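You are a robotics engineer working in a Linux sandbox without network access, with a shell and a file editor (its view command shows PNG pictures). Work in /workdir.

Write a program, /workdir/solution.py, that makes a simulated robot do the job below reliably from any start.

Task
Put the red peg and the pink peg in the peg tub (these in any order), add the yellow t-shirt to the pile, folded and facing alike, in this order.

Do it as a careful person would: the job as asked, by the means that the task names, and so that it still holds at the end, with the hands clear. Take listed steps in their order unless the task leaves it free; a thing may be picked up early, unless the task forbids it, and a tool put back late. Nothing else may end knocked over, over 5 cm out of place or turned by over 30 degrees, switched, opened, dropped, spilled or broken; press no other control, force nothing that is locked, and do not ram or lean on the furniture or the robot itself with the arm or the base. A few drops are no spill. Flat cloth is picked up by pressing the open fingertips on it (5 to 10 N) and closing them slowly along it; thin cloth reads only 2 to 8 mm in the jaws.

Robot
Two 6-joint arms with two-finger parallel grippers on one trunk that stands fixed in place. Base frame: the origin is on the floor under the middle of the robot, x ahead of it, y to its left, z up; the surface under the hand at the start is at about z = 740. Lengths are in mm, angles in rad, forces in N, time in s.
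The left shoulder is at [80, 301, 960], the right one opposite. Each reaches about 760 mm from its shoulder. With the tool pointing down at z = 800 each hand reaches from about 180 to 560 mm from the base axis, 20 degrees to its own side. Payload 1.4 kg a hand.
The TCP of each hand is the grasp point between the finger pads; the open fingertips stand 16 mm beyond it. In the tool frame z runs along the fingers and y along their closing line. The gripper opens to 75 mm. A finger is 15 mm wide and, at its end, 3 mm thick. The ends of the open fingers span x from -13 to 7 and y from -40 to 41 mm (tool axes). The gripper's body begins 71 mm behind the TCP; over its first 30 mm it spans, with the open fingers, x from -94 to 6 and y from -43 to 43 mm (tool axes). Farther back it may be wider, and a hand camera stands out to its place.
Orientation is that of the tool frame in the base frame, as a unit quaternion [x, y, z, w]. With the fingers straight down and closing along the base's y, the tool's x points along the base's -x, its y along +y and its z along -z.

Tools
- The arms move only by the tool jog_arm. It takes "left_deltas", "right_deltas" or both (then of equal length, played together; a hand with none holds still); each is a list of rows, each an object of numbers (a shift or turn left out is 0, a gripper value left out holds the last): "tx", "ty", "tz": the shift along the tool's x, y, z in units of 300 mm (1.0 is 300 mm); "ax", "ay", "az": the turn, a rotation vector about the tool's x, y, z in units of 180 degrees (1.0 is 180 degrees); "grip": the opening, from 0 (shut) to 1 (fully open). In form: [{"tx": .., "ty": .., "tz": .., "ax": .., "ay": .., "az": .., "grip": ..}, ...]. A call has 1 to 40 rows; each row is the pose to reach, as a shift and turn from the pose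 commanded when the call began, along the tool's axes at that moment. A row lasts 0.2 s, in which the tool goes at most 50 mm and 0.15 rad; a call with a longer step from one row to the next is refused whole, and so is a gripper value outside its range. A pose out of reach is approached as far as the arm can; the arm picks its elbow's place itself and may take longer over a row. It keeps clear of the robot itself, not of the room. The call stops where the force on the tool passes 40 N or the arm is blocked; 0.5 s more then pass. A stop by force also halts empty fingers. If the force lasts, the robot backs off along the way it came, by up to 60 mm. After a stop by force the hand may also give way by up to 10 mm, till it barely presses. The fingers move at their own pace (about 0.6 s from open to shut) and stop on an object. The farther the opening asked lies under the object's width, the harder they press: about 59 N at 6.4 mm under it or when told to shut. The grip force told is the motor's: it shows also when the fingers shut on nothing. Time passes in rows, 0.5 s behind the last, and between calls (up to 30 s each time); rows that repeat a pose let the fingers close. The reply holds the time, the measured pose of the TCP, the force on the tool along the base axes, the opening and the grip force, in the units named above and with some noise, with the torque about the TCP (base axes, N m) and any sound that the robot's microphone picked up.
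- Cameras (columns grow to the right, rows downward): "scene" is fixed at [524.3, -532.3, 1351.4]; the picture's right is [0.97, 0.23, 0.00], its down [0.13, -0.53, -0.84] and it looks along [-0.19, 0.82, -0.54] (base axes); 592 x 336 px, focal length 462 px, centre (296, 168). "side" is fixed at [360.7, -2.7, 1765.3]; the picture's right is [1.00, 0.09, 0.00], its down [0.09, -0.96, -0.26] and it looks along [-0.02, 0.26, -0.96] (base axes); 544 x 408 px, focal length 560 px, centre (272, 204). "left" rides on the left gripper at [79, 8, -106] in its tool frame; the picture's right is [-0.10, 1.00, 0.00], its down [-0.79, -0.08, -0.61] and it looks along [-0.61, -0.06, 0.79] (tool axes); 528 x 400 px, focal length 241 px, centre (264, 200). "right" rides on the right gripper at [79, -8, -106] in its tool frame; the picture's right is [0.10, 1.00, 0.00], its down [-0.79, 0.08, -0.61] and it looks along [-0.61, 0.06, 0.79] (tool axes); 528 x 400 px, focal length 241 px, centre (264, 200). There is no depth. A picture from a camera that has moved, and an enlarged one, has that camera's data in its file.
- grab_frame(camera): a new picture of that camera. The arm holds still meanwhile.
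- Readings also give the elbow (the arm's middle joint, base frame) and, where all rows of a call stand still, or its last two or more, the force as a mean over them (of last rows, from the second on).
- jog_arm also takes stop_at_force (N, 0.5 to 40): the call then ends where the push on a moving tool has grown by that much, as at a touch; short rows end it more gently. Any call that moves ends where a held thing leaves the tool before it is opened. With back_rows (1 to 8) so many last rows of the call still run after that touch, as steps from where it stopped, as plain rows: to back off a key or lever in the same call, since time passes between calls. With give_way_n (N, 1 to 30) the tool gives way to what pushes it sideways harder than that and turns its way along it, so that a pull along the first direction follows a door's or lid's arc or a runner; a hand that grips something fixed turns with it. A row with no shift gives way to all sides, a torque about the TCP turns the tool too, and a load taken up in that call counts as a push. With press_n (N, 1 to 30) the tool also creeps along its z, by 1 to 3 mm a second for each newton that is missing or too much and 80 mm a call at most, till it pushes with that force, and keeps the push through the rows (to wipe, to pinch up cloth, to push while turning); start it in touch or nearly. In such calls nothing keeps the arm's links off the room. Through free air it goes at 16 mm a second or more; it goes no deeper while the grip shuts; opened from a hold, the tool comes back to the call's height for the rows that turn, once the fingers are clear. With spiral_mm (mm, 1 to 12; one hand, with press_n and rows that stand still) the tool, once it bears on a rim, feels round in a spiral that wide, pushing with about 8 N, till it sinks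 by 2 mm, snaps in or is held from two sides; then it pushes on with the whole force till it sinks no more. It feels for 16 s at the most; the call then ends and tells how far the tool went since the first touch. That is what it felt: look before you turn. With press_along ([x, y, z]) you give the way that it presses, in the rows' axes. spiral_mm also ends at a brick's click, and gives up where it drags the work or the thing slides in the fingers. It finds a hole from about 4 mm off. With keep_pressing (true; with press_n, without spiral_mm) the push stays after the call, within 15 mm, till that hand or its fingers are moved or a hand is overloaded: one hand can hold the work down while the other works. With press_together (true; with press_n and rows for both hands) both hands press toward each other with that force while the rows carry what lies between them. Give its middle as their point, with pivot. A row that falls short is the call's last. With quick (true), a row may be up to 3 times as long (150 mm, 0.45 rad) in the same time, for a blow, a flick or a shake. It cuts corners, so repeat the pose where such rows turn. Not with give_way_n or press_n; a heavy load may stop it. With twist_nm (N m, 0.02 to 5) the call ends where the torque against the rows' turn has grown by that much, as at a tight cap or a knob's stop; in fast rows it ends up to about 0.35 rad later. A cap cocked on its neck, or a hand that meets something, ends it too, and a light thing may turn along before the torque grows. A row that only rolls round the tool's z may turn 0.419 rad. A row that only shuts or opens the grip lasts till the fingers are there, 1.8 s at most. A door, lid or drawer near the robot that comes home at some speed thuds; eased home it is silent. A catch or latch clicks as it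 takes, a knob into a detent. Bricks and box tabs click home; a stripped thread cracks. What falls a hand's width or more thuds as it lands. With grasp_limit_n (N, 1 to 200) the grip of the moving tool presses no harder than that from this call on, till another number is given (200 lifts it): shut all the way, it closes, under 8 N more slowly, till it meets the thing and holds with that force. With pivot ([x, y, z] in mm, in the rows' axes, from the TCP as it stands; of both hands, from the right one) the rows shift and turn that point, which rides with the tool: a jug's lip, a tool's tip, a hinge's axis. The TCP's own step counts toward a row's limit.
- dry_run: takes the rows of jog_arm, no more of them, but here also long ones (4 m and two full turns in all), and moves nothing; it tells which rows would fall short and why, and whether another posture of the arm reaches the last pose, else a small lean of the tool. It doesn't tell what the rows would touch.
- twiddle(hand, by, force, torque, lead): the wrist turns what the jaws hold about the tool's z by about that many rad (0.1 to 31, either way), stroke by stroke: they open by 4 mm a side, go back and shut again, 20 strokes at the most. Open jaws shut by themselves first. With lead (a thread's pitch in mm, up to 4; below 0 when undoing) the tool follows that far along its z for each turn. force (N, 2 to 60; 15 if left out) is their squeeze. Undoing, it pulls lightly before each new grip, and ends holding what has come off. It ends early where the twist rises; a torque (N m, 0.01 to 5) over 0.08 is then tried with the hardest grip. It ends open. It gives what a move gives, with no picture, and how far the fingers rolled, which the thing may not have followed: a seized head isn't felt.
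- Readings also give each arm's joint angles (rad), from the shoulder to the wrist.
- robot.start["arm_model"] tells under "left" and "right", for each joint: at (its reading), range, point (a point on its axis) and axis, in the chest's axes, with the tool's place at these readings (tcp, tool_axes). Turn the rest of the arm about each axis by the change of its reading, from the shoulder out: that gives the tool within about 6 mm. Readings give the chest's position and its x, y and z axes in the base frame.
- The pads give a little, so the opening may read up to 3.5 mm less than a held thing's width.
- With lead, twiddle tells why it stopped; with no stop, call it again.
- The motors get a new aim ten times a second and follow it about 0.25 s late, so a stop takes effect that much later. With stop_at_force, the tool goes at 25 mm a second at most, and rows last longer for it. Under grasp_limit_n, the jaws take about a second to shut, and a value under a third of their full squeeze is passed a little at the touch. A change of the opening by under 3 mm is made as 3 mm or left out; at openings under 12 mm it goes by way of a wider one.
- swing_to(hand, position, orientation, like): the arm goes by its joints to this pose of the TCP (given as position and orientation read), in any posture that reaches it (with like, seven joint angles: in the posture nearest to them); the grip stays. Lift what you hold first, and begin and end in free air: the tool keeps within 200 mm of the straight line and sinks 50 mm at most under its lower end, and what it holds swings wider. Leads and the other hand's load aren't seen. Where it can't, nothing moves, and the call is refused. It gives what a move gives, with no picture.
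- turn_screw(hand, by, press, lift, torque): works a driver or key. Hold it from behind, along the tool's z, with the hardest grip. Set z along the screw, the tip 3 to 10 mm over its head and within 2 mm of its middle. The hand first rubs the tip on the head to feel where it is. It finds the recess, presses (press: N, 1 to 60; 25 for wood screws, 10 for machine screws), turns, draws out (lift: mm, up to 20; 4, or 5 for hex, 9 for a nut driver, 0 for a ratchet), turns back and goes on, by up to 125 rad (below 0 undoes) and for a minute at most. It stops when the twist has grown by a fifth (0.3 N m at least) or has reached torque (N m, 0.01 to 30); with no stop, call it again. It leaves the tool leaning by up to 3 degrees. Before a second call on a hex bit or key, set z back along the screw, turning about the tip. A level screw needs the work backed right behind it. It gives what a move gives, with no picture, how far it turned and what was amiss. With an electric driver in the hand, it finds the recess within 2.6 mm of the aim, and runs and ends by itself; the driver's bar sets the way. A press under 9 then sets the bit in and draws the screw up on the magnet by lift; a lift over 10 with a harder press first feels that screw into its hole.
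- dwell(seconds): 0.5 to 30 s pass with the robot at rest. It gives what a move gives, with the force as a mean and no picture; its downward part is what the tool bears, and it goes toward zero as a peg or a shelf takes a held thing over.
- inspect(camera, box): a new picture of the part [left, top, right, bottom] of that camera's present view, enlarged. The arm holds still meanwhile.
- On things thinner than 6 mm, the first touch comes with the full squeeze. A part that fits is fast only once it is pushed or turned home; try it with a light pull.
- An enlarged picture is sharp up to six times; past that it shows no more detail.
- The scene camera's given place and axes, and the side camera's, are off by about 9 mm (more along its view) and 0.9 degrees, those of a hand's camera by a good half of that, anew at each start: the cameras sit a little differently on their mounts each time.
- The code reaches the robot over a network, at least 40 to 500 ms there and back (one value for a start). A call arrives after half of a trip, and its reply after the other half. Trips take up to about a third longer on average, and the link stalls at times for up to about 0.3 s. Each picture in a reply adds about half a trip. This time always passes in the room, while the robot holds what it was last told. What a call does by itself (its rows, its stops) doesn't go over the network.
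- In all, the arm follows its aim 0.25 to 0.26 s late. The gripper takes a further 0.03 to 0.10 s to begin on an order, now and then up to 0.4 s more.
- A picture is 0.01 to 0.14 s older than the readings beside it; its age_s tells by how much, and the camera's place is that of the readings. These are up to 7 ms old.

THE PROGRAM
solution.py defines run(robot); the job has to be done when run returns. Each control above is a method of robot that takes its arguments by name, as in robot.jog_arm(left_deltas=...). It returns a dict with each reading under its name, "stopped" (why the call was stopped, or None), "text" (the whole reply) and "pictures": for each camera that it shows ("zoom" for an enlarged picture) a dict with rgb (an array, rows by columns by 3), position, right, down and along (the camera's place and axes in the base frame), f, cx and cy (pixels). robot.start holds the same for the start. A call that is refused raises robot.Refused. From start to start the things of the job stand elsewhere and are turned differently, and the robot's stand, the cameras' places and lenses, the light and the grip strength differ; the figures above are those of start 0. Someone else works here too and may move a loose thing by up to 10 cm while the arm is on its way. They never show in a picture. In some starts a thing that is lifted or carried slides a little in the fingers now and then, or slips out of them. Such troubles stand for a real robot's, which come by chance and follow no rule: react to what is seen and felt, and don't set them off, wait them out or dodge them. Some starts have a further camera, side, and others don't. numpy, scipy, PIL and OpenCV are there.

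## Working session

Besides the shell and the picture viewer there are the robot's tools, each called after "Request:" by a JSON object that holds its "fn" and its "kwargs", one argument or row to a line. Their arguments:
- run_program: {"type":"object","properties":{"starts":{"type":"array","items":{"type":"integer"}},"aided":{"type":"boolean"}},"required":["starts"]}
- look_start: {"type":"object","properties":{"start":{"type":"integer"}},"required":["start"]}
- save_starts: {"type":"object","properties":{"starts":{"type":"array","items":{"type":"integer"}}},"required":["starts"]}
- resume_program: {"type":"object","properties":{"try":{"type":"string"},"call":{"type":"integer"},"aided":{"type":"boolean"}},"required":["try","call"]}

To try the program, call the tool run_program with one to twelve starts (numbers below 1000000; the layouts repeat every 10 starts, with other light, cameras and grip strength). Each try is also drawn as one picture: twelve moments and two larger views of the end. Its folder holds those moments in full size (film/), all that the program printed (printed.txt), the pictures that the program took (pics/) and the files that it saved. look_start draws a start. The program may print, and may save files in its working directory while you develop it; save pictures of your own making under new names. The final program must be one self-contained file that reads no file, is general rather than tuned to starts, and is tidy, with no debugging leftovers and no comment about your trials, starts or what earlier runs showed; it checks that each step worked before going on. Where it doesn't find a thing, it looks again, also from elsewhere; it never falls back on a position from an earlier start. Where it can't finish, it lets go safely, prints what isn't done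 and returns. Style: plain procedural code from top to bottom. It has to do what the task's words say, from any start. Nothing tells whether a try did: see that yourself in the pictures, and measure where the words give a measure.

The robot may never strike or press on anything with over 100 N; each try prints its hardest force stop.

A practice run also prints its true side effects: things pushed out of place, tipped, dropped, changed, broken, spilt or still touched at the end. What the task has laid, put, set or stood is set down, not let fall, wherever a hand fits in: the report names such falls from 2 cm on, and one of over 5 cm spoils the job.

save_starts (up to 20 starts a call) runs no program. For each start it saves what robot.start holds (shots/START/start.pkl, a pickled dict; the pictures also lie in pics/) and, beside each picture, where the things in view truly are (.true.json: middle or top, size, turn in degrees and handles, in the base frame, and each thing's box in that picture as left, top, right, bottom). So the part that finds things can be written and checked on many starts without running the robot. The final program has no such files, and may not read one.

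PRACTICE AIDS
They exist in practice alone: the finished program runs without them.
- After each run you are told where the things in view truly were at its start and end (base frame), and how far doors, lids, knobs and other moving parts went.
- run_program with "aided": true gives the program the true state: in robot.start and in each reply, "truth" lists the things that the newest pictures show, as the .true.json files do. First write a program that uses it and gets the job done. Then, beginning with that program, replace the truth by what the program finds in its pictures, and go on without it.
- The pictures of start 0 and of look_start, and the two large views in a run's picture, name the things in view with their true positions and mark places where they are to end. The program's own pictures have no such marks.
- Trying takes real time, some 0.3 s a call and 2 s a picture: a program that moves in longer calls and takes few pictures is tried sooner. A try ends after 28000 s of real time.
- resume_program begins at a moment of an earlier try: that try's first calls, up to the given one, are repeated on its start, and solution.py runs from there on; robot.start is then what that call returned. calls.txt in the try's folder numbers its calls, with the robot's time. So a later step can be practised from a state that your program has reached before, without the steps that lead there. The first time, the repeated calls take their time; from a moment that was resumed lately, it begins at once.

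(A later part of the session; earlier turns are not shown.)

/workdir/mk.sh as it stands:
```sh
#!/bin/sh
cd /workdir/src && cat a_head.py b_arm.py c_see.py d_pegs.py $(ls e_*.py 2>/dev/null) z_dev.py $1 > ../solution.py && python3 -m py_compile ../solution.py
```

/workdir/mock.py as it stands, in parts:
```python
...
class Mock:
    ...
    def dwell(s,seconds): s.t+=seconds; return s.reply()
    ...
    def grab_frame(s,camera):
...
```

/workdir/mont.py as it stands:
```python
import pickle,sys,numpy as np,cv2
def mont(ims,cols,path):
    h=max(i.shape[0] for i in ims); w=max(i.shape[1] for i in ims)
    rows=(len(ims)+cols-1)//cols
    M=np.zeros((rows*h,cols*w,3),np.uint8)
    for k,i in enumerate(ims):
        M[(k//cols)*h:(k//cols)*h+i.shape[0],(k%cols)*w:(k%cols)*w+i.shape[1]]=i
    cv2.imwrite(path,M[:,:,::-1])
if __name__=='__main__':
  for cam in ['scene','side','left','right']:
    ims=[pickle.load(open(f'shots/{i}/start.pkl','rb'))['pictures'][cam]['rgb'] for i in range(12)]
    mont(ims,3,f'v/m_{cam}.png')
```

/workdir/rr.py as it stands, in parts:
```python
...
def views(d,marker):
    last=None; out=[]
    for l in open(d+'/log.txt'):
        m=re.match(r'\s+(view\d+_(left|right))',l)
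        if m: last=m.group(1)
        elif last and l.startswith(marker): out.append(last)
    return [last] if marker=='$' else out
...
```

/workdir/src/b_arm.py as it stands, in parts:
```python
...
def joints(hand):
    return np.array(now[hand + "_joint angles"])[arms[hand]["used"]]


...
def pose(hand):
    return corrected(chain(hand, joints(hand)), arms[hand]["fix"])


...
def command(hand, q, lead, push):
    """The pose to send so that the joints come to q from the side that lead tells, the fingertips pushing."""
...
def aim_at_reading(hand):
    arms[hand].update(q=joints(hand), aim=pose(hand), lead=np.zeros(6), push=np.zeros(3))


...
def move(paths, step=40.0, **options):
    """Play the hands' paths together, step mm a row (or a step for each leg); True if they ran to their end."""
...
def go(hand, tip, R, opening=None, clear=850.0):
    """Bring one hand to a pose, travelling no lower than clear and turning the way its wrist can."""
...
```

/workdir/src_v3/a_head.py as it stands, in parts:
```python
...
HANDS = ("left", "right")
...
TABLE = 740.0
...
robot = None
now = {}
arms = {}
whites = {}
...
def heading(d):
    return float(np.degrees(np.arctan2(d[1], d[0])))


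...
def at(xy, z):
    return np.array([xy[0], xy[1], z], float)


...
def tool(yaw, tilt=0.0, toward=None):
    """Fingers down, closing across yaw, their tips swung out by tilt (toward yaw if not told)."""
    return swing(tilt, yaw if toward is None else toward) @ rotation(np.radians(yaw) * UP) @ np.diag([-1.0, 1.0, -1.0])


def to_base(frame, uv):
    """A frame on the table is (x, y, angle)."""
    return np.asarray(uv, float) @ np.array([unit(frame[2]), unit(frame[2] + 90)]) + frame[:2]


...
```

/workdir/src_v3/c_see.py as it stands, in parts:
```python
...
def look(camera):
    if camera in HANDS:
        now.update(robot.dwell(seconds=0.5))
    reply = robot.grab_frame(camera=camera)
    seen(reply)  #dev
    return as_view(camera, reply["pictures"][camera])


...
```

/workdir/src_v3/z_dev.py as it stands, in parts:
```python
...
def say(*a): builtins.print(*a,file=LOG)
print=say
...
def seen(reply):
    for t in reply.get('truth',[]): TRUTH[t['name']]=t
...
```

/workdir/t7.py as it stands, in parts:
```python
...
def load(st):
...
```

View /workdir/v/p.png

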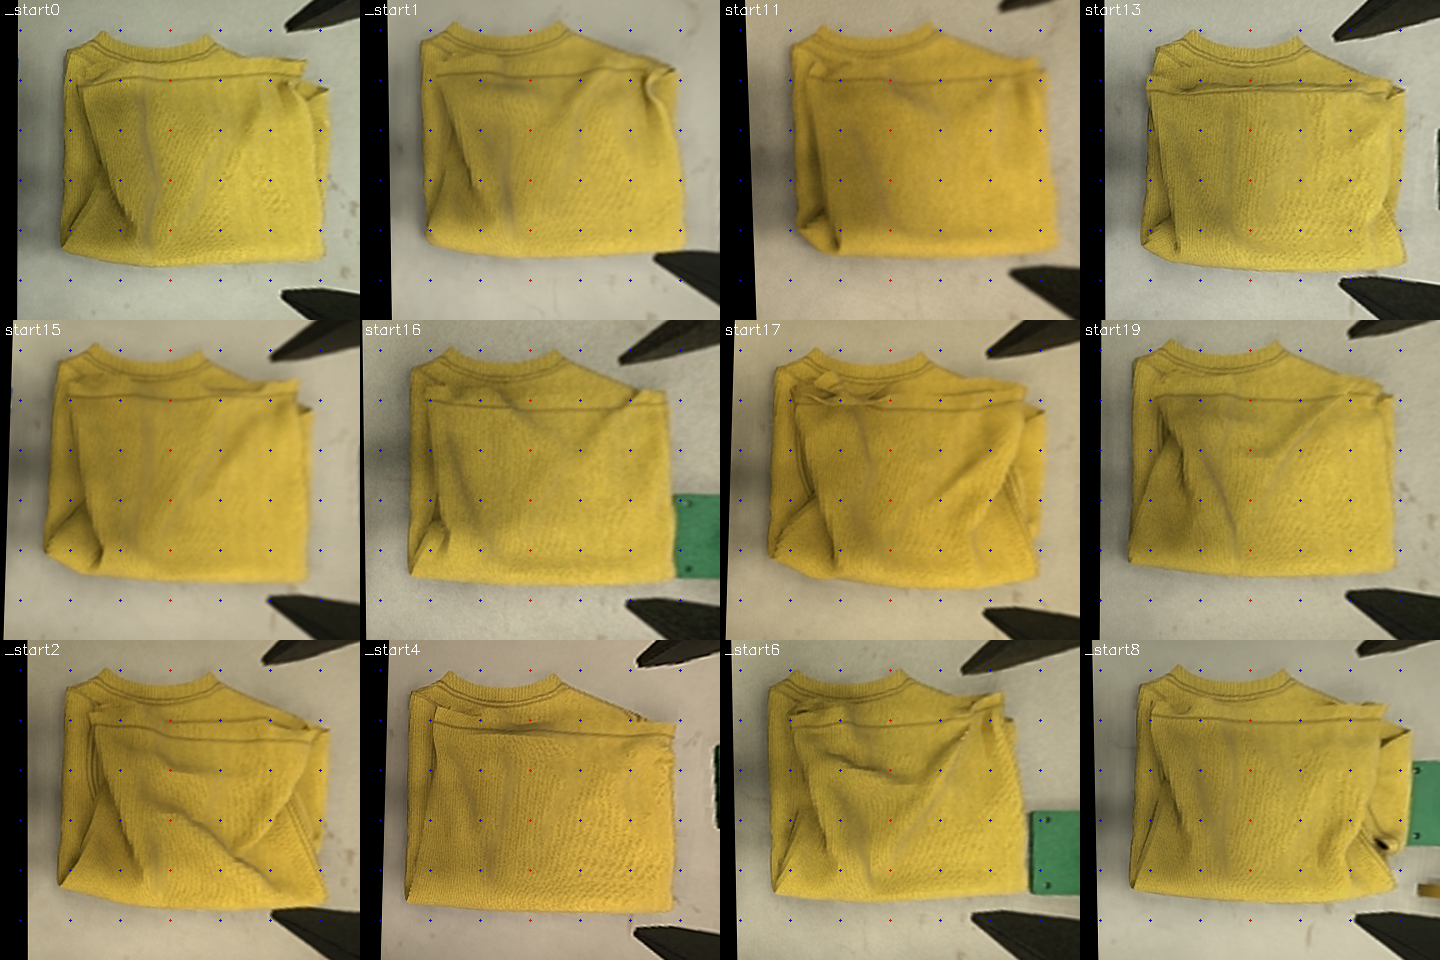

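View /workdir/v/q.png

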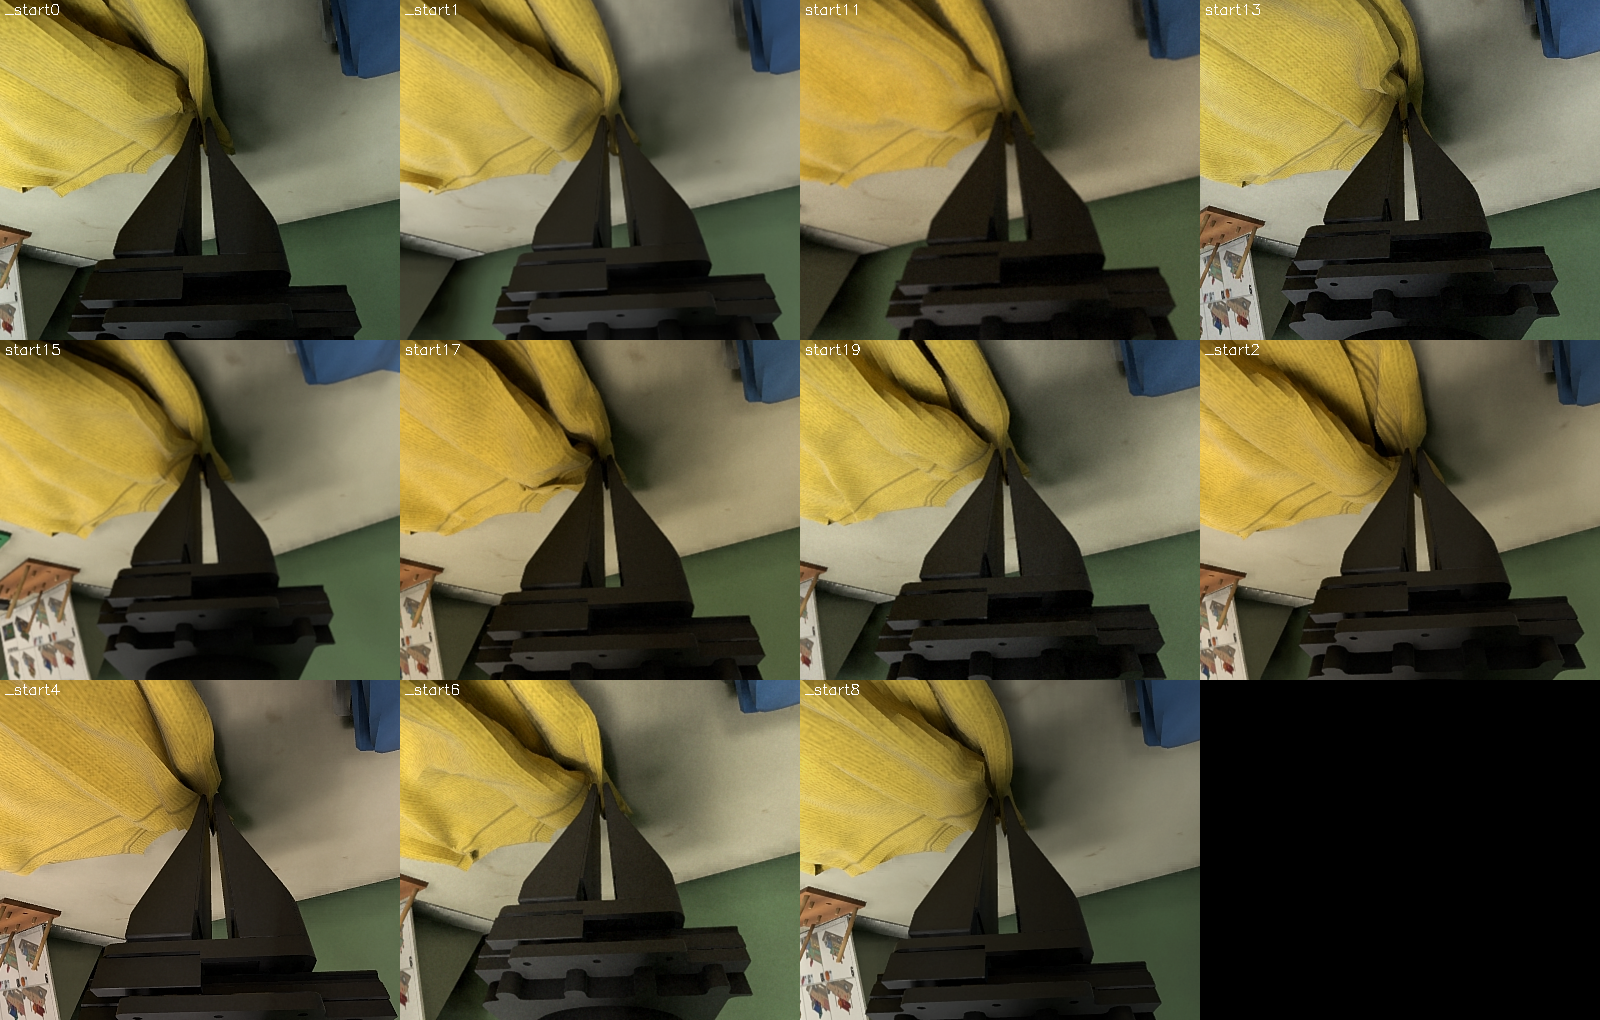

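```bash
cd /workdir && for d in runs/024_start*; do echo $d $(grep -E "^strip" $d/log.txt) $(grep -E "^goal" $d/log.txt|cut -c1-70); sed -n '/STATE/,/^holds/p' $d/log.txt | grep -E "press_down:826|pinch:849" | cut -c1-150; done; for d in runs/023_start*; do echo -n "$d "; grep calibration $d/log.txt | sed 's/.*\] \[\( *[0-9]\{3\}\.[^]]*\)\].*/\1/' ; done
```

```text
runs/024_start0 strip [72. 78. 80. 82. 84. 84. 84. 84. 84. 84. 84.] goal [255 15 0] frame [257.7 16.7 1.1] 0.9712230215827338
  press_down:826 t=300.4 r=1142 |r [332 100 743] e[-1  1  1] F[ 0  0 11] w41.7 |l [506  95 746] e[2 0 4] F[ 4  0 12] w41.7 
  pinch:849 t=302.3 r=1177 |r [353  85 745] e[6 0 4] F[0 6 6] w3.6 |l [494  72 748] e[ 0 -5  7] F[11 -2  4] w4.6 
runs/024_start1 strip [78. 78. 82. 84. 86. 86. 86. 88. 88. 88. 88.] goal [255 15 0] frame [240.3 5.6 2.2] 1.0
  press_down:826 t=306.3 r=1049 |r [340  95 744] e[0 1 2] F[-1 -2 11] w42.3 |l [509 100 746] e[-3  1  4] F[-2  3 11] w41.6 
  pinch:849 t=308.2 r=1077 |r [363  81 744] e[7 1 3] F[0 6 7] w3.5 |l [501  79 746] e[-1 -2  5] F[13 -2  3] w5.5 
runs/024_start11 strip [72. 76. 82. 82. 82. 84. 84. 84. 84. 84. 86.] goal [255 15 0] frame [243.4 -4. 3.1] 1.0
  press_down:826 t=359.2 r=1181 |r [340  83 744] e[1 0 2] F[-1 -2 12] w41.5 |l [511  90 747] e[0 1 5] F[-7  3 11] w42.2 
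  pinch:849 t=361.5 r=1234 |r [361  71 744] e[6 2 3] F[0 4 8] w5.4 |l [503  68 747] e[ 1 -3  6] F[14 -2  5] w5.4 
runs/024_start13 strip [76. 82. 86. 88. 88. 90. 88. 88. 86. 86. 86.] goal [255 15 0] frame [254.8 12.1 0.7] 1.0
  press_down:826 t=295.1 r=1009 |r [333  98 743] e[ 2 -1  1] F[-1  0 12] w42.2 |l [501  90 744] e[-2  0  2] F[ 2  0 11] w41.8 
  pinch:849 t=296.9 r=1037 |r [353  84 744] e[7 0 3] F[1 6 6] w4.0 |l [489  68 747] e[-2 -5  6] F[12 -1  4] w4.4 
runs/024_start15 strip [74. 80. 82. 84. 84. 86. 86. 86. 86. 86. 86.] goal [255 15 0] frame [259.2 24.3 -0.9] 1.0
  press_down:826 t=334.1 r=1167 |r [344 119 743] e[2 2 1] F[0 1 9] w41.9 |l [512 106 745] e[-1  0  3] F[ 0  1 10] w42.1 
  pinch:849 t=336.7 r=1204 |r [365 103 745] e[8 1 4] F[1 7 4] w3.1 |l [501  84 745] e[ 0 -4  4] F[12  0  2] w5.2 
runs/024_start16 strip [76. 84. 86. 88. 88. 88. 88. 88. 88. 88. 88.] goal [255. 30.32902053 0. ] frame [248.6 20.5 1.5
runs/024_start17 strip [76. 82. 86. 86. 88. 90. 90. 90. 90. 92. 92.] goal [255 15 0] frame [257.9 25.2 -0.8] 1.0
  press_down:826 t=302.0 r=1102 |r [340 115 744] e[0 1 2] F[-2 -2 11] w42.0 |l [512 104 745] e[ 0 -2  3] F[ 3  0 10] w41.8 
  pinch:849 t=304.1 r=1134 |r [361  99 746] e[6 1 5] F[2 7 6] w4.4 |l [501  87 746] e[ 1 -1  5] F[12  0  3] w3.9 
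runs/024_start19 strip [70. 76. 80. 84. 86. 86. 88. 88. 90. 90. 90.] goal [255 15 0] frame [254.8 17.5 0.7] 0.9952267303102625
  press_down:826 t=288.8 r=1068 |r [344 114 744] e[0 3 2] F[ 0  0 10] w42.3 |l [516 107 745] e[0 0 3] F[ 0  3 10] w41.6 
  pinch:849 t=290.6 r=1114 |r [368  97 746] e[9 1 5] F[2 5 6] w6.7 |l [504  86 744] e[-1 -3  3] F[13 -2  5] w3.9 
runs/024_start2 strip [66. 72. 78. 82. 84. 86. 88. 86. 88. 88. 88.] goal [255 15 0] frame [250.4 7.9 1.5] 1.0
  press_down:826 t=304.0 r=1154 |r [331 103 745] e[1 0 3] F[-1  0 12] w41.6 |l [501  95 745] e[ 0 -1  3] F[ 3  0 11] w41.9 
  pinch:849 t=305.5 r=1175 |r [353  91 749] e[9 3 8] F[0 0 2] w0.0 |l [499  90 744] e[ 8 13  3] F[ 9 -1  1] w3.3 stopped in row 5 (left hand): the for
  press_down:826 t=312.6 r=1320 |r [325 104 744] e[-6  3  2] F[-2 -3 13] w45.9 
  pinch:849 t=314.4 r=1354 |r [324 106 742] e[-23  21   1] F[-2  7  8] w0.0 
  press_down:826 t=321.2 r=1465 |r [326 105 745] e[-7  4  3] F[-1  0 16] w49.8 
  pinch:849 t=322.6 r=1490 |r [328 106 746] e[-23  24   5] F[-1 -1  1] w17.5 stopped in row 4 (right hand): the force on the tool passed its limit at 
runs/024_start4 strip [70. 76. 80. 84. 86. 88. 88. 88. 90. 90. 90.] goal [255 15 0] frame [261.4 24.1 -0.9] 1.0
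  press_down:826 t=369.2 r=1364 |r [331 115 742] e[1 0 0] F[-1 -1 10] w41.8 |l [503 111 745] e[1 0 3] F[ 4  1 10] w41.9 
  pinch:849 t=371.4 r=1395 |r [352 100 744] e[ 6 -1  3] F[1 7 6] w7.0 |l [491  91 744] e[ 0 -1  3] F[13  0  3] w3.8 
runs/024_start6 strip [68. 72. 76. 78. 80. 82. 82. 82. 82. 82. 82.] goal [255. 32.70050256 0. ] frame [247.6 21.8 1.8
  press_down:826 t=283.3 r=998 |r [336 110 743] e[0 1 1] F[-3 -2 12] w41.5 |l [509 113 744] e[0 0 2] F[-3  2 11] w41.7 
  pinch:849 t=285.1 r=1019 |r [359  95 744] e[7 0 3] F[-1  3  8] w4.0 |l [499  94 745] e[ 0 -1  4] F[10  1  2] w3.9 
runs/024_start8 strip [68. 72. 76. 80. 84. 86. 86. 86. 86. 86. 86.] goal [255. 21.02751849 0. ] frame [251.8 20.4 1.7
  press_down:826 t=310.1 r=1053 |r [339 113 745] e[1 1 3] F[-2  0 13] w42.5 |l [512 100 744] e[ 2 -2  2] F[-2  1 10] w41.8 
  pinch:849 t=312.1 r=1099 |r [360  96 746] e[8 0 5] F[1 8 5] w6.5 |l [498  80 744] e[ 0 -4  3] F[14 -2  4] w6.1 
runs/023_start0 250.5  49.5  -1.2
runs/023_start1 202.1 100.6  -0.5
runs/023_start12 240.4  49.7   0.1
runs/023_start13 243.  102.4  -0. 
runs/023_start16 201.  151.5  -0.3
runs/023_start17 246.4 100.2  -0.7
runs/023_start24 259.1 104.6   1.4
runs/023_start25 248.8 101.    0.4
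runs/023_start26 201.5 151.3  -0.2
runs/023_start29 255.1  48.5  -0.3
runs/023_start6 200.3 153.9  -0.2
runs/023_start8 255.  145.5  -0.3
```

```bash
cd /workdir && sed -n '/STATE/,/^laid/p' runs/024_start2/log.txt | cut -c1-420; grep -n -A3 -B3 "stopped" runs/024_start16/log.txt | cut -c1-500; tail -5 runs/024_start16/log.txt | cut -c1-300; grep -nE "^ *(16[0-9]|17[0-9])\b" runs/024_start2/calls.txt | cut -c1-160 | head -20
```

```text
STATE 294.8
bundle [313.8 113.1  -2.3] length 229.0 edge [90. 94. 92. 90. 88. 88. 86. 86. 84.]
  lay_on_pile:1039 t=299.2 r=1109 |r [324 104 826] e[-6  0 -4] F[-5 -8  1] w41.6 |l [502  91 828] e[ 0 -4 -2] F[-12   6  -2] w41.9 
  press_down:824 t=300.9 r=1118 |r [326 102 757] e[-4 -1 -3] F[1 0 5] w41.6 |l [504 101 760] e[2 5 0] F[-1  0  4] w41.9 
  settle:334 t=301.8 r=1129 |r [331 101 759] e[ 1 -2 -1] F[ 1  3 -4] w41.6 |l [503  97 761] e[1 1 1] F[-4  3 -1] w41.9 
  press_down:826 t=304.0 r=1154 |r [331 103 745] e[1 0 3] F[-1  0 12] w41.6 |l [501  95 745] e[ 0 -1  3] F[ 3  0 11] w41.9 
  pinch:849 t=305.5 r=1175 |r [353  91 749] e[9 3 8] F[0 0 2] w0.0 |l [499  90 744] e[ 8 13  3] F[ 9 -1  1] w3.3 stopped in row 5 (left hand): the force on the tool passed its limit at 40 N (the readings are from after the stop); the commanded pose is now the measured one
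MISSED ['right']
  pinch:854 t=306.9 r=1201 |r [351  92 772] e[-2  1  0] F[ 0  0 -5] w20.1 
  press_down:824 t=308.5 r=1244 |r [325  99 756] e[-6 -2 -4] F[-1  1  3] w45.9 
  settle:334 t=309.5 r=1264 |r [328 106 762] e[-4  5  2] F[-2 -3 -1] w45.9 
  settle:334 t=310.3 r=1279 |r [326 103 758] e[-5  1 -2] F[0 1 2] w45.9 
  press_down:826 t=312.6 r=1320 |r [325 104 744] e[-6  3  2] F[-2 -3 13] w45.9 
  pinch:849 t=314.4 r=1354 |r [324 106 742] e[-23  21   1] F[-2  7  8] w0.0 
MISSED ['right']
  pinch:854 t=315.8 r=1379 |r [341  93 770] e[-6  8 -2] F[-1  0 -4] w20.1 
  press_down:824 t=317.4 r=1404 |r [324  99 754] e[-9 -1 -6] F[1 1 4] w50.2 
  settle:334 t=318.2 r=1417 |r [328 102 758] e[-4  1 -2] F[-3 -5  0] w50.2 
  settle:334 t=319.0 r=1431 |r [328 105 760] e[-5  5  0] F[ 0 -2  1] w50.2 
  press_down:826 t=321.2 r=1465 |r [326 105 745] e[-7  4  3] F[-1  0 16] w49.8 
  pinch:849 t=322.6 r=1490 |r [328 106 746] e[-23  24   5] F[-1 -1  1] w17.5 stopped in row 4 (right hand): the force on the tool passed its limit at 40 N (the readings are from after the stop); the commanded pose is now the measured one
holds {'right': array([ 31.07654721, -25.12768434]), 'left': array([177.73785137, -29.18178304])} [3.3, 17.5]
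  lay_on_pile:1055 t=324.1 r=1510 |r [347  85 775] e[ 3 -2 -2] F[ 6  8 -3] w0.0 |l [487  70 776] e[-3 -7 -1] F[13 -6 -2] w3.3 
  view037_left
lifted
  lay_on_pile:1057 t=330.7 r=1607 |r [349 350 942] e[  3  -3 -13] F[1 0 3] w0.0 |l [491 346 950] e[-2 -3 -1] F[0 0 4] w3.3 
  lay_on_pile:1059 t=335.1 r=1664 |r [340 170 792] e[-2 -5 -8] F[1 2 4] w0.0 |l [487 178 805] e[-1  3  5] F[0 2 5] w3.3 
laid [3.3, 0.0]
133-  view034_left
134-bundle [317.  121.7  -0.6] length 226.37999999999738 edge [92. 90. 90. 88. 88. 88. 86. 86. 86.]
135-  go:350 t=248.5 r=921 |l [342 671 855] e[-1  1 10] F[4 5 2] w74.9 
136:  push_pile:1026 t=250.9 r=925 |l [339 662 746] e[-88 292  -3] F[-5 -8  1] w74.9 stopped in row 10 (left hand): the force on the tool passed its limit at 40 N (the readings are from after the stop); the commanded pose is now the measured one
137-  push_pile:1027 t=253.9 r=929 |l [341 664 860] e[2 2 0] F[ -8 -12  -2] w74.9 
138-  go:350 t=259.8 r=936 |l [ 402  300 1011] e[-1  0  1] F[ 0  1 -5] w74.9 
139-  view035_left
  File "solution.py", line 1124, in fetch
    near=see_pile(look_from_above('left',work,work[2]-85,1010),work); say('work',work.round(1),near.round(1))
                                                                                               ^^^^^^^^^^
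AttributeError: 'NoneType' object has no attribute 'round'

160:160 308.5 s jog_arm
161:161 309.5 s jog_arm
162:162 310.3 s jog_arm
163:163 312.6 s jog_arm
164:164 314.4 s jog_arm
165:165 315.8 s jog_arm
166:166 317.4 s jog_arm
167:167 318.2 s jog_arm
168:168 319.0 s jog_arm
169:169 321.2 s jog_arm
170:170 322.6 s jog_arm
171:171 324.1 s jog_arm
172:172 325.2 s dwell
173:173 325.3 s grab_frame
174:174 330.7 s jog_arm
175:175 330.8 s grab_frame
176:176 335.1 s jog_arm
177:177 338.7 s jog_arm
178:178 341.9 s jog_arm
179:179 344.4 s jog_arm
```

```bash
cd /workdir && ls runs/024_start2/film runs/024_start16/film; ls runs/024_start2/pics | tail -12; sed -n 150,160p runs/024_start2/calls.txt
```

```text
runs/024_start16/film:
00_0s.png
01_17s.png
02_34s.png
03_52s.png
04_67s.png
05_84s.png
06_107s.png
07_126s.png
08_150s.png
09_180s.png
10_216s.png
11_261s.png

runs/024_start2/film:
00_0s.png
01_23s.png
02_47s.png
03_68s.png
04_94s.png
05_119s.png
06_151s.png
07_191s.png
08_239s.png
09_286s.png
10_348s.png
11_388s.png
211_scene.json
211_scene.png
221_left.json
221_left.png
223_scene.json
223_scene.png
226_right.json
226_right.png
234_left.json
234_left.png
236_scene.json
236_scene.png
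150 291.0 s dwell
151 291.1 s grab_frame
152 294.8 s jog_arm
153 295.9 s dwell
154 299.2 s jog_arm
155 300.9 s jog_arm
156 301.8 s jog_arm
157 304.0 s jog_arm
158 305.5 s jog_arm
159 306.9 s jog_arm
160 308.5 s jog_arm
```

```bash
cd /workdir && sed -n '/sideview/,$p' runs/024_start15/log.txt | cut -c1-200; tail -14 runs/024_start15/calls.txt; cat > src/x7.py <<'E'
def state(run):
    global arms,whites
    frame,view,near,pile,a,w=pickle.load(open(f'/workdir/runs/{run}/state.pkl','rb'))
    arms.update(a); whites.update(w); now.update(robot.dwell(seconds=.5))
    for h in HANDS:
        aim_at_reading(h); arms[h]['sent']=command(h,joints(h),np.zeros(6),np.zeros(3))
    return frame,view,near,pile
def main():
    say(robot.start['time'])
    if robot.start['time']<330:
        say(robot.start['text'])
        for c in ('scene','side','left','right'):
            try: r=robot.grab_frame(camera=c)
            except Exception as e: say(e)
        return
    frame,view,near,pile=state('024_start15')
    def tell():
        seen(robot.grab_frame(camera='scene')); say('   tip',pose('left')[0].round(),'yaw',round(heading(-pose('left')[1][:2,0]),1),[(TRUTH[k]['centre'],TRUTH[k]['yaw']) for k in('folded blue t-shirt','folded white t-shirt') if k in TRUTH])
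    def pusher(frame,gap,z):
        tip=at(to_base(frame,(0,-(96+gap))),z); return tip,tool(frame[2]-90,-11),None
    say(near,pile); low=TABLE+13
    go('left',*pusher(near,32,845)[:2],75.0,clear=870); tell()
    move({'left':[pusher(near,32,TABLE+30),pusher(near,26,low),pusher(near,0,low)]},step=[20,8,6]); tell(); look('left')
    for part in np.linspace(0,1,7)[1:]:
        f=near[:3]+(pile[:3]-near[:3])*[part,part,min(1,1.4*part)]
        move({'left':[pusher(f,-1,low)]},step=12); tell(); look('left')
E
./mk.sh x7.py
```

```text
sideview
  rest:366 t=389.2 r=1657 |r [ 270 -360  929] e[ 0  0 -1] F[-6  3 -2] w21.6 
  go:350 t=393.7 r=1663 |l [406 129 843] e[-5  1 -2] F[-1  0  3] w74.6 
  push_pile:1026 t=401.5 r=1722 |l [358 390 752] e[-2 -3 -1] F[ 7 -3 -4] w74.6 
  push_pile:1027 t=403.8 r=1726 |l [367 358 863] e[ 5 -2  3] F[ 0  1 -4] w74.6 
pile [358. 488.   1. 220. 184.]
  go:350 t=407.6 r=1729 |l [ 295  469 1010] e[0 2 0] F[-7 -5 -6] w74.6 
  view039_left
  rest:366 t=411.6 r=1734 |l [268 359 929] e[-2  0 -1] F[7 3 2] w74.6 
final
None
165 378.9 s jog_arm
166 379.2 s grab_frame
167 383.2 s jog_arm
168 384.6 s dwell
169 385.0 s grab_frame
170 389.2 s jog_arm
171 393.7 s jog_arm
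172 401.5 s jog_arm
173 403.8 s jog_arm
174 407.6 s jog_arm
175 408.9 s dwell
176 409.4 s grab_frame
177 411.6 s jog_arm
178 412.0 s grab_frame
```

Request:
{"fn": "resume_program", "kwargs": {
  "try": "024_start2",
  "call": 164
}}

```text
start 2: the program ran to its end; ended at 315 s after 4 calls; force stops 1, the hardest at 40 N; side effects: tee pile was pushed out of place; child tee is still touched; picture: runs/025_start2/film.png
truly, at the start (base frame, mm): red peg middle [305.0, 283.0, 748.0], turned 0.0 degrees; peg tub middle [717.0, 515.0, 757.0], turned -89.0 degrees; pink peg middle [313.0, 244.0, 748.0], turned -3.0 degrees; yellow t-shirt middle [491.0, 50.0, 742.0], its own corners (two of the hem, then the upper outer ends) [[259.0, -117.0, 742.0], [260.0, 216.0, 742.0], [606.0, 302.0, 743.0], [606.0, -203.0, 743.0]], the middle of its top edge [694.0, 50.0, 742.0], 100% lying open; folded blue t-shirt middle [401.0, 462.0, 771.0], turned -86.0 degrees; folded white t-shirt middle [402.0, 468.0, 750.0], turned -89.0 degrees; side panel middle [285.0, -345.0, 768.0], turned -90.0 degrees; side panel middle [337.0, -345.0, 768.0], turned -90.0 degrees; green roof middle [425.0, -341.0, 750.0], turned -90.0 degrees
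truly, at the end (base frame, mm): red peg middle [724.0, 520.0, 752.0], turned 103.0 degrees; peg tub middle [705.0, 513.0, 757.0], turned -85.0 degrees; pink peg middle [701.0, 515.0, 752.0], turned 97.0 degrees; yellow t-shirt middle [440.0, -11.0, 750.0], its own corners (two of the hem, then the upper outer ends) [[506.0, -132.0, 759.0], [524.0, 44.0, 748.0], [472.0, -36.0, 748.0], [476.0, -83.0, 751.0]], the middle of its top edge [558.0, 10.0, 742.0], 37% lying open; folded blue t-shirt middle [448.0, 246.0, 771.0], turned -93.0 degrees; folded white t-shirt middle [447.0, 242.0, 750.0], turned -96.0 degrees; green roof middle [425.0, -341.0, 750.0], turned -90.0 degrees
```

Request:
{"fn": "resume_program", "kwargs": {
  "try": "024_start15",
  "call": 170,
  "aided": true
}}

```text
start 15: the program ran to its end; ended at 428 s after 31 calls; force stops 0; side effects: tee pile was pushed out of place; tee pile is still touched; picture: runs/026_start15/film.png
truly, at the start (base frame, mm): red peg middle [303.0, 308.0, 748.0], turned 7.0 degrees; peg tub middle [664.0, 557.0, 757.0], turned -90.0 degrees; pink peg middle [409.0, 339.0, 748.0], turned 17.0 degrees; yellow t-shirt middle [491.0, 100.0, 742.0], its own corners (two of the hem, then the upper outer ends) [[259.0, -67.0, 742.0], [260.0, 266.0, 742.0], [606.0, 352.0, 743.0], [606.0, -153.0, 743.0]], the middle of its top edge [694.0, 100.0, 742.0], 100% lying open; folded blue t-shirt middle [373.0, 487.0, 771.0], turned -89.0 degrees; folded white t-shirt middle [371.0, 490.0, 750.0], turned -91.0 degrees; side panel middle [285.0, -295.0, 768.0], turned -90.0 degrees; side panel middle [337.0, -295.0, 768.0], turned -90.0 degrees; green roof middle [425.0, -291.0, 750.0], turned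 -90.0 degrees
truly, at the end (base frame, mm): red peg middle [675.0, 556.0, 752.0], turned 95.0 degrees; peg tub middle [652.0, 551.0, 757.0], turned -87.0 degrees; pink peg middle [635.0, 550.0, 753.0], turned 107.0 degrees; yellow t-shirt middle [432.0, 494.0, 795.0], its own corners (two of the hem, then the upper outer ends) [[528.0, 491.0, 783.0], [515.0, 448.0, 794.0], [476.0, 544.0, 799.0], [459.0, 565.0, 791.0]], the middle of its top edge [544.0, 494.0, 789.0], 26% lying open; folded white t-shirt middle [449.0, 471.0, 750.0], turned -97.0 degrees; folded blue t-shirt middle [451.0, 477.0, 771.0], turned -95.0 degrees; side panel middle [285.0, -295.0, 768.0], turned -90.0 degrees; side panel middle [337.0, -295.0, 768.0], turned -90.0 degrees; long bench middle [295.0, -450.0, 749.0], turned -90.0 degrees; green roof middle [425.0, -291.0, 750.0], turned -90.0 degrees; long bench middle [295.0, -565.0, 749.0], turned -90.0 degrees; floor board middle [548.0, -395.0, 779.0], turned -90.0 degrees; driver seat middle [295.0, -660.0, 757.0], turned -90.0 degrees; windscreen frame middle [295.0, -715.0, 768.0], turned -90.0 degrees
```

```bash
cd /workdir; cut -c1-250 runs/025_start2/log.txt | head -30; grep -E "tip|^\[" runs/026_start15/log.txt | cut -c1-200; ls runs/025_start2/pics runs/025_start2/film; python3 - <<'E'
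import glob,cv2,numpy as np,sys
sys.path.insert(0,'/workdir')
from mont import mont
ims=[cv2.cvtColor(cv2.imread(f),cv2.COLOR_BGR2RGB) for f in sorted(glob.glob('/workdir/runs/025_start2/pics/*.png'))[-4:]]
ims+=[cv2.cvtColor(cv2.imread(f),cv2.COLOR_BGR2RGB) for f in sorted(glob.glob('/workdir/runs/026_start15/pics/*left.png'))[-6::3]]
ims=[cv2.copyMakeBorder(i,0,max(0,420-i.shape[0]),0,max(0,600-i.shape[1]),0)[:420,:600] for i in ims]
mont(ims,3,'/workdir/v/p.png')
E
```

```text
314.4
time: 314.4
left_position: [517.9, 90.3, 762.3]
left_orientation: [0.258, 0.941, -0.199, 0.096]
left_force: [7.8, -1.6, 0.8]
left_torque: [-0.06, 0.11, -0.04]
left_grip_width: 3.3
left_finger_force: 59.1
left_joint angles: [0.318, 1.091, 0.0, 1.063, 0.764, 1.183, -0.175]
left_elbow: [300.9, 220.0, 1081.9]
right_position: [329.8, 112.7, 765.3]
right_orientation: [-0.385, 0.869, 0.089, 0.296]
right_force: [-2.3, 8.1, 7.2]
right_torque: [-0.15, 0.12, -0.13]
right_grip_width: 0.0
right_finger_force: 41.4
right_joint angles: [1.044, 0.761, 0.0, 1.761, 0.019, 1.765, 0.148]
right_elbow: [161.8, -125.0, 1151.1]
right joints allow a turn about the tool's z of: [1.92, -2.269]
chest position: [-0.2, 0.1, 960.0]
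chest axes: [[1.0, 0.0, 0.0003], [0.0, 1.0, 0.0], [-0.0003, 0.0, 1.0]]
stops so far: 1, the hardest at 40 N
[426.96160889 255.19230652  -7.12501526 222.51829529 182.82719421] [358.49847412 488.07287598   1.19348943 220.18136597 184.35583496]
   tip [415. 129. 849.] yaw -96.0 [([440.0, 258.0, 771.0], -99.0), ([439.0, 253.0, 750.0], -102.0)]
   tip [423. 160. 755.] yaw -96.0 [([440.0, 258.0, 771.0], -99.0), ([439.0, 253.0, 750.0], -102.0)]
   tip [417. 193. 757.] yaw -94.6 [([442.0, 283.0, 771.0], -93.0), ([441.0, 279.0, 750.0], -96.0)]
   tip [411. 230. 758.] yaw -92.6 [([443.0, 322.0, 771.0], -91.0), ([442.0, 317.0, 750.0], -93.0)]
   tip [401. 270. 758.] yaw -90.8 [([444.0, 361.0, 771.0], -90.0), ([443.0, 357.0, 750.0], -92.0)]
   tip [390. 310. 755.] yaw -88.9 [([445.0, 403.0, 771.0], -88.0), ([444.0, 400.0, 750.0], -90.0)]
   tip [379. 348. 755.] yaw -88.3 [([446.0, 441.0, 771.0], -89.0), ([445.0, 438.0, 750.0], -91.0)]
   tip [362. 388. 752.] yaw -88.1 [([451.0, 477.0, 771.0], -95.0), ([449.0, 471.0, 750.0], -97.0)]
runs/025_start2/film:
00_0s.png
01_16s.png
02_40s.png
03_59s.png
04_81s.png
05_106s.png
06_126s.png
07_160s.png
08_191s.png
09_226s.png
10_286s.png
11_315s.png

runs/025_start2/pics:
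201_scene.json
201_scene.png
202_side.json
202_side.png
203_left.json
203_left.png
204_right.json
204_right.png
```

View /workdir/v/p.png

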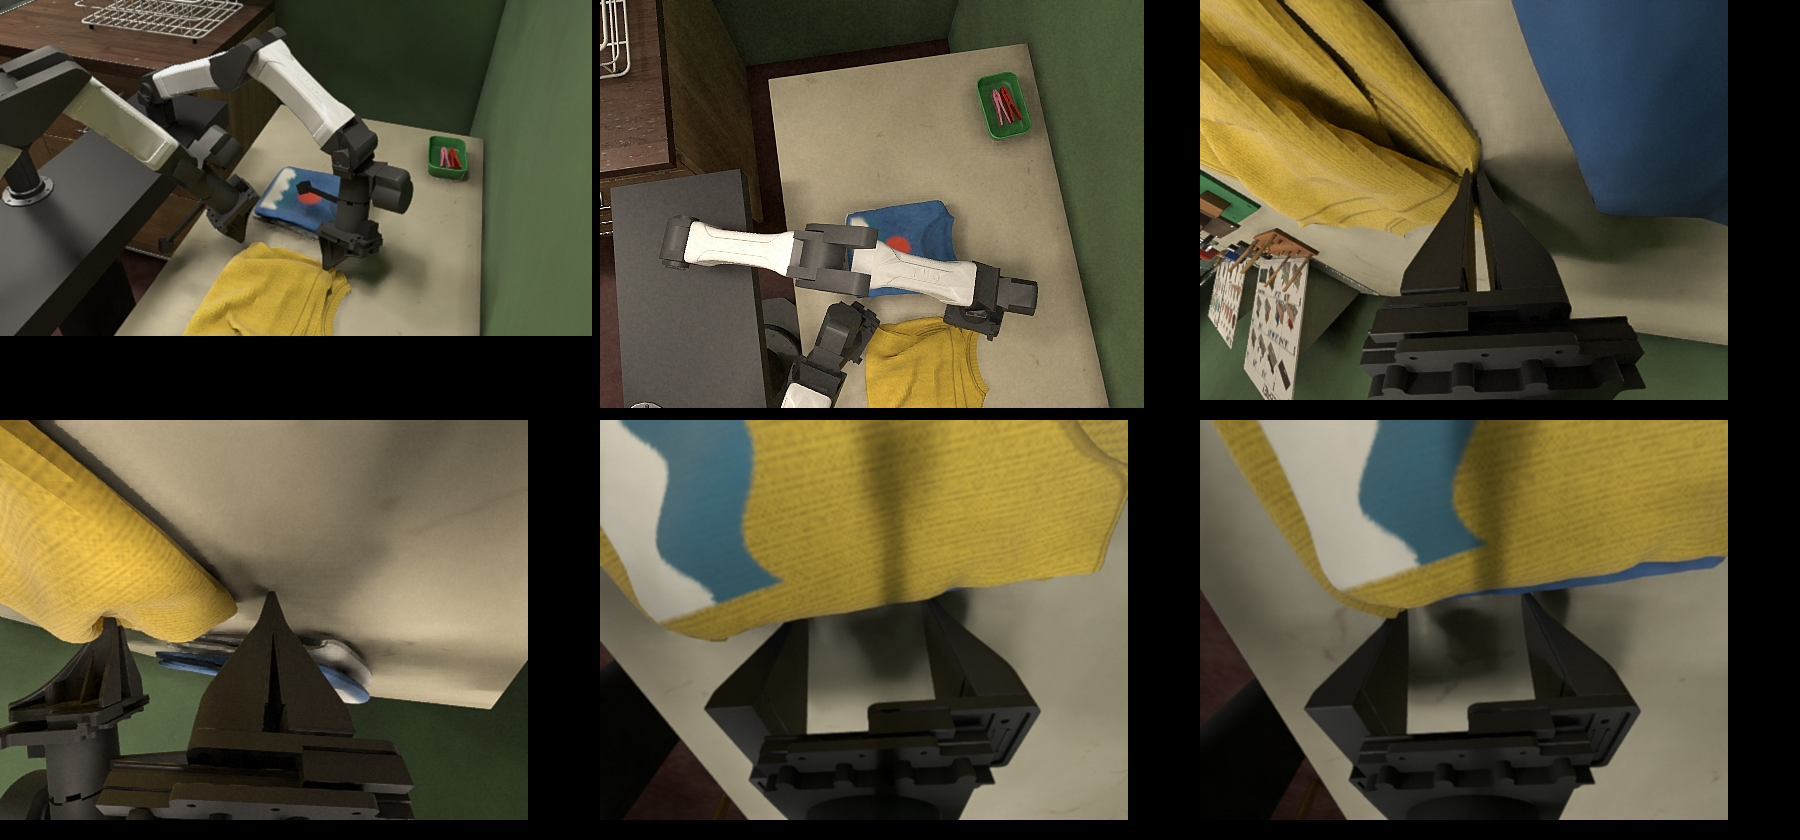

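```bash
cd /workdir && python3 - <<'E'
import glob,re
for d in sorted(glob.glob('runs/024_start*')):
    out=[]; z=[]
    for l in open(d+'/log.txt'):
        if l.startswith('  press_down:826'): z=re.findall(r'\|(.) \[([^\]]*)\]',l); fz=re.findall(r'F\[([^\]]*)\]',l)
        if l.startswith('  pinch:849'):
            out.append(' '.join(f"{h}{int(z[i][1].split()[2])-740:+d}/{fz[i].split()[2]}({','.join(e.split())}){w}" for i,(h,e,w) in enumerate(re.findall(r'\|(.) \[[^\]]*\] e\[([^\]]*)\] F\[[^\]]*\] w([\d.]+)',l))))
    print(d[-7:],' | '.join(out))
E
```

```text
_start0 r-4/9(-4,7,-4)1.9 l+5/13(7,-1,4)0.0 | l+5/11(12,-3,5)2.7 | l+1/9(1,-6,2)1.9 r+2/11(5,-1,2)2.6 | l+3/11(9,-4,3)2.6 r+1/11(6,1,0)3.1 | r+3/11(6,0,4)3.6 l+6/12(0,-5,7)4.6
_start1 r-2/8(-4,5,-2)2.3 l+4/12(5,-2,2)1.6 | l+2/12(0,-5,1)2.8 r+2/12(5,-2,1)3.2 | l+3/13(11,-6,2)2.8 r+1/13(6,1,0)2.3 | r+4/11(7,1,3)3.5 l+6/11(-1,-2,5)5.5
start11 r-2/8(-3,4,-2)2.0 l+5/14(6,-1,3)2.0 | l+3/9(0,-5,2)2.4 r+4/12(6,0,2)2.4 | l+4/14(9,-5,4)3.1 r+2/14(9,4,2)1.7 | r+4/12(6,2,3)5.4 l+7/11(1,-3,6)5.4
start13 r-4/9(-6,9,-5)2.7 l+1/12(3,2,0)2.5 | l-2/9(-2,-8,-2)2.5 r+2/11(8,-2,0)3.2 | l+2/10(6,-2,2)4.0 r+1/11(9,1,0)2.3 | r+3/12(7,0,3)4.0 l+4/11(-2,-5,6)4.4
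start15 r-3/9(-1,3,-4)1.8 l+4/15(5,-1,2)2.1 | l+0/9(0,-5,0)2.1 r+1/10(7,-1,1)2.1 | l+3/10(6,-1,2)3.1 r+1/11(6,2,0)2.9 | r+3/9(8,1,4)3.1 l+5/10(0,-4,4)5.2
start16 r-4/8(-2,8,-4)2.3 l+2/14(4,0,1)2.7 | l+1/9(1,-4,1)2.3 r+1/10(6,-2,0)3.1 | l+3/12(9,-3,2)3.5 r+0/11(7,1,0)2.0
start17 r-1/9(-5,10,-1)1.9 l+6/14(6,-3,4)1.9 | l+0/10(0,-8,0)2.3 r+1/11(8,-2,3)3.0 | l+3/14(9,-4,3)2.9 r+2/12(6,2,1)2.0 | r+4/11(6,1,5)4.4 l+5/10(1,-1,5)3.9
start19 r-2/10(-1,4,-2)2.3 l+3/13(7,2,2)2.3 | l+0/10(0,-5,0)2.3 r+1/11(6,0,1)3.0 | l+2/13(8,-1,1)3.0 r+1/12(8,3,1)2.3 | r+4/10(9,1,5)6.7 l+5/10(-1,-3,3)3.9
_start2 r-3/9(-5,5,-3)2.0 l+3/13(5,0,4)1.3 | l+4/12(9,0,4)1.7 | l-1/13(0,-10,0)2.3 r+6/12(5,3,5)3.3 | l+3/12(7,-3,3)3.6 r+1/12(7,2,1)1.7 | r+5/12(9,3,8)0.0 l+5/11(8,13,3)3.3 | r+4/13(-23,21,1)0.0 | r+5/16(-23,24,5)17.5
_start4 r-2/9(-1,6,-3)1.8 l+5/13(3,-3,4)1.6 | l-1/9(-1,-7,-1)2.5 r+1/9(5,2,1)3.4 | l+4/10(9,-4,3)3.8 r-1/8(6,1,-1)1.4 | r-2/7(12,4,1)1.6 | r+2/10(6,-1,3)7.0 l+5/10(0,-1,3)3.8
_start6 r-3/9(-4,8,-3)2.4 l+1/10(4,6,0)2.5 | l+1/9(0,-6,0)2.5 r+1/9(9,-2,1)3.4 | l+2/9(5,1,2)3.1 r+1/12(8,3,0)1.6 | r+3/12(7,0,3)4.0 l+4/11(0,-1,4)3.9
_start8 r-3/8(-3,11,-2)1.8 l+1/13(5,1,0)2.5 | l-2/10(0,-8,-2)2.5 r+5/12(10,-1,4)2.9 | l+1/13(9,-3,1)2.9 r+1/10(7,1,0)2.5 | r+5/13(8,0,5)6.5 l+4/10(0,-4,3)6.1
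```

```bash
cd /workdir && cat > sv.py <<'E'
import glob,pickle,cv2,sys,numpy as np
from rr import views
from mont import mont
ims=[]
for d in sorted(glob.glob(f'/workdir/runs/{sys.argv[1]}_start*')):
    for n in views(d,sys.argv[2])[-1:]:
        v=pickle.load(open(f'{d}/{n}.pkl','rb')); im=v['rgb'][::-1,::-1][110:400,40:490].copy(); im=np.clip(im*(200/np.percentile(im.max(2),90)),0,255).astype('u1')
        cv2.putText(im,d[-7:],(4,14),0,.5,(255,255,255)); ims.append(im)
mont(ims,4,'/workdir/v/p.png')
E
python3 sv.py 024 sideview
```

```text
(no output)
```

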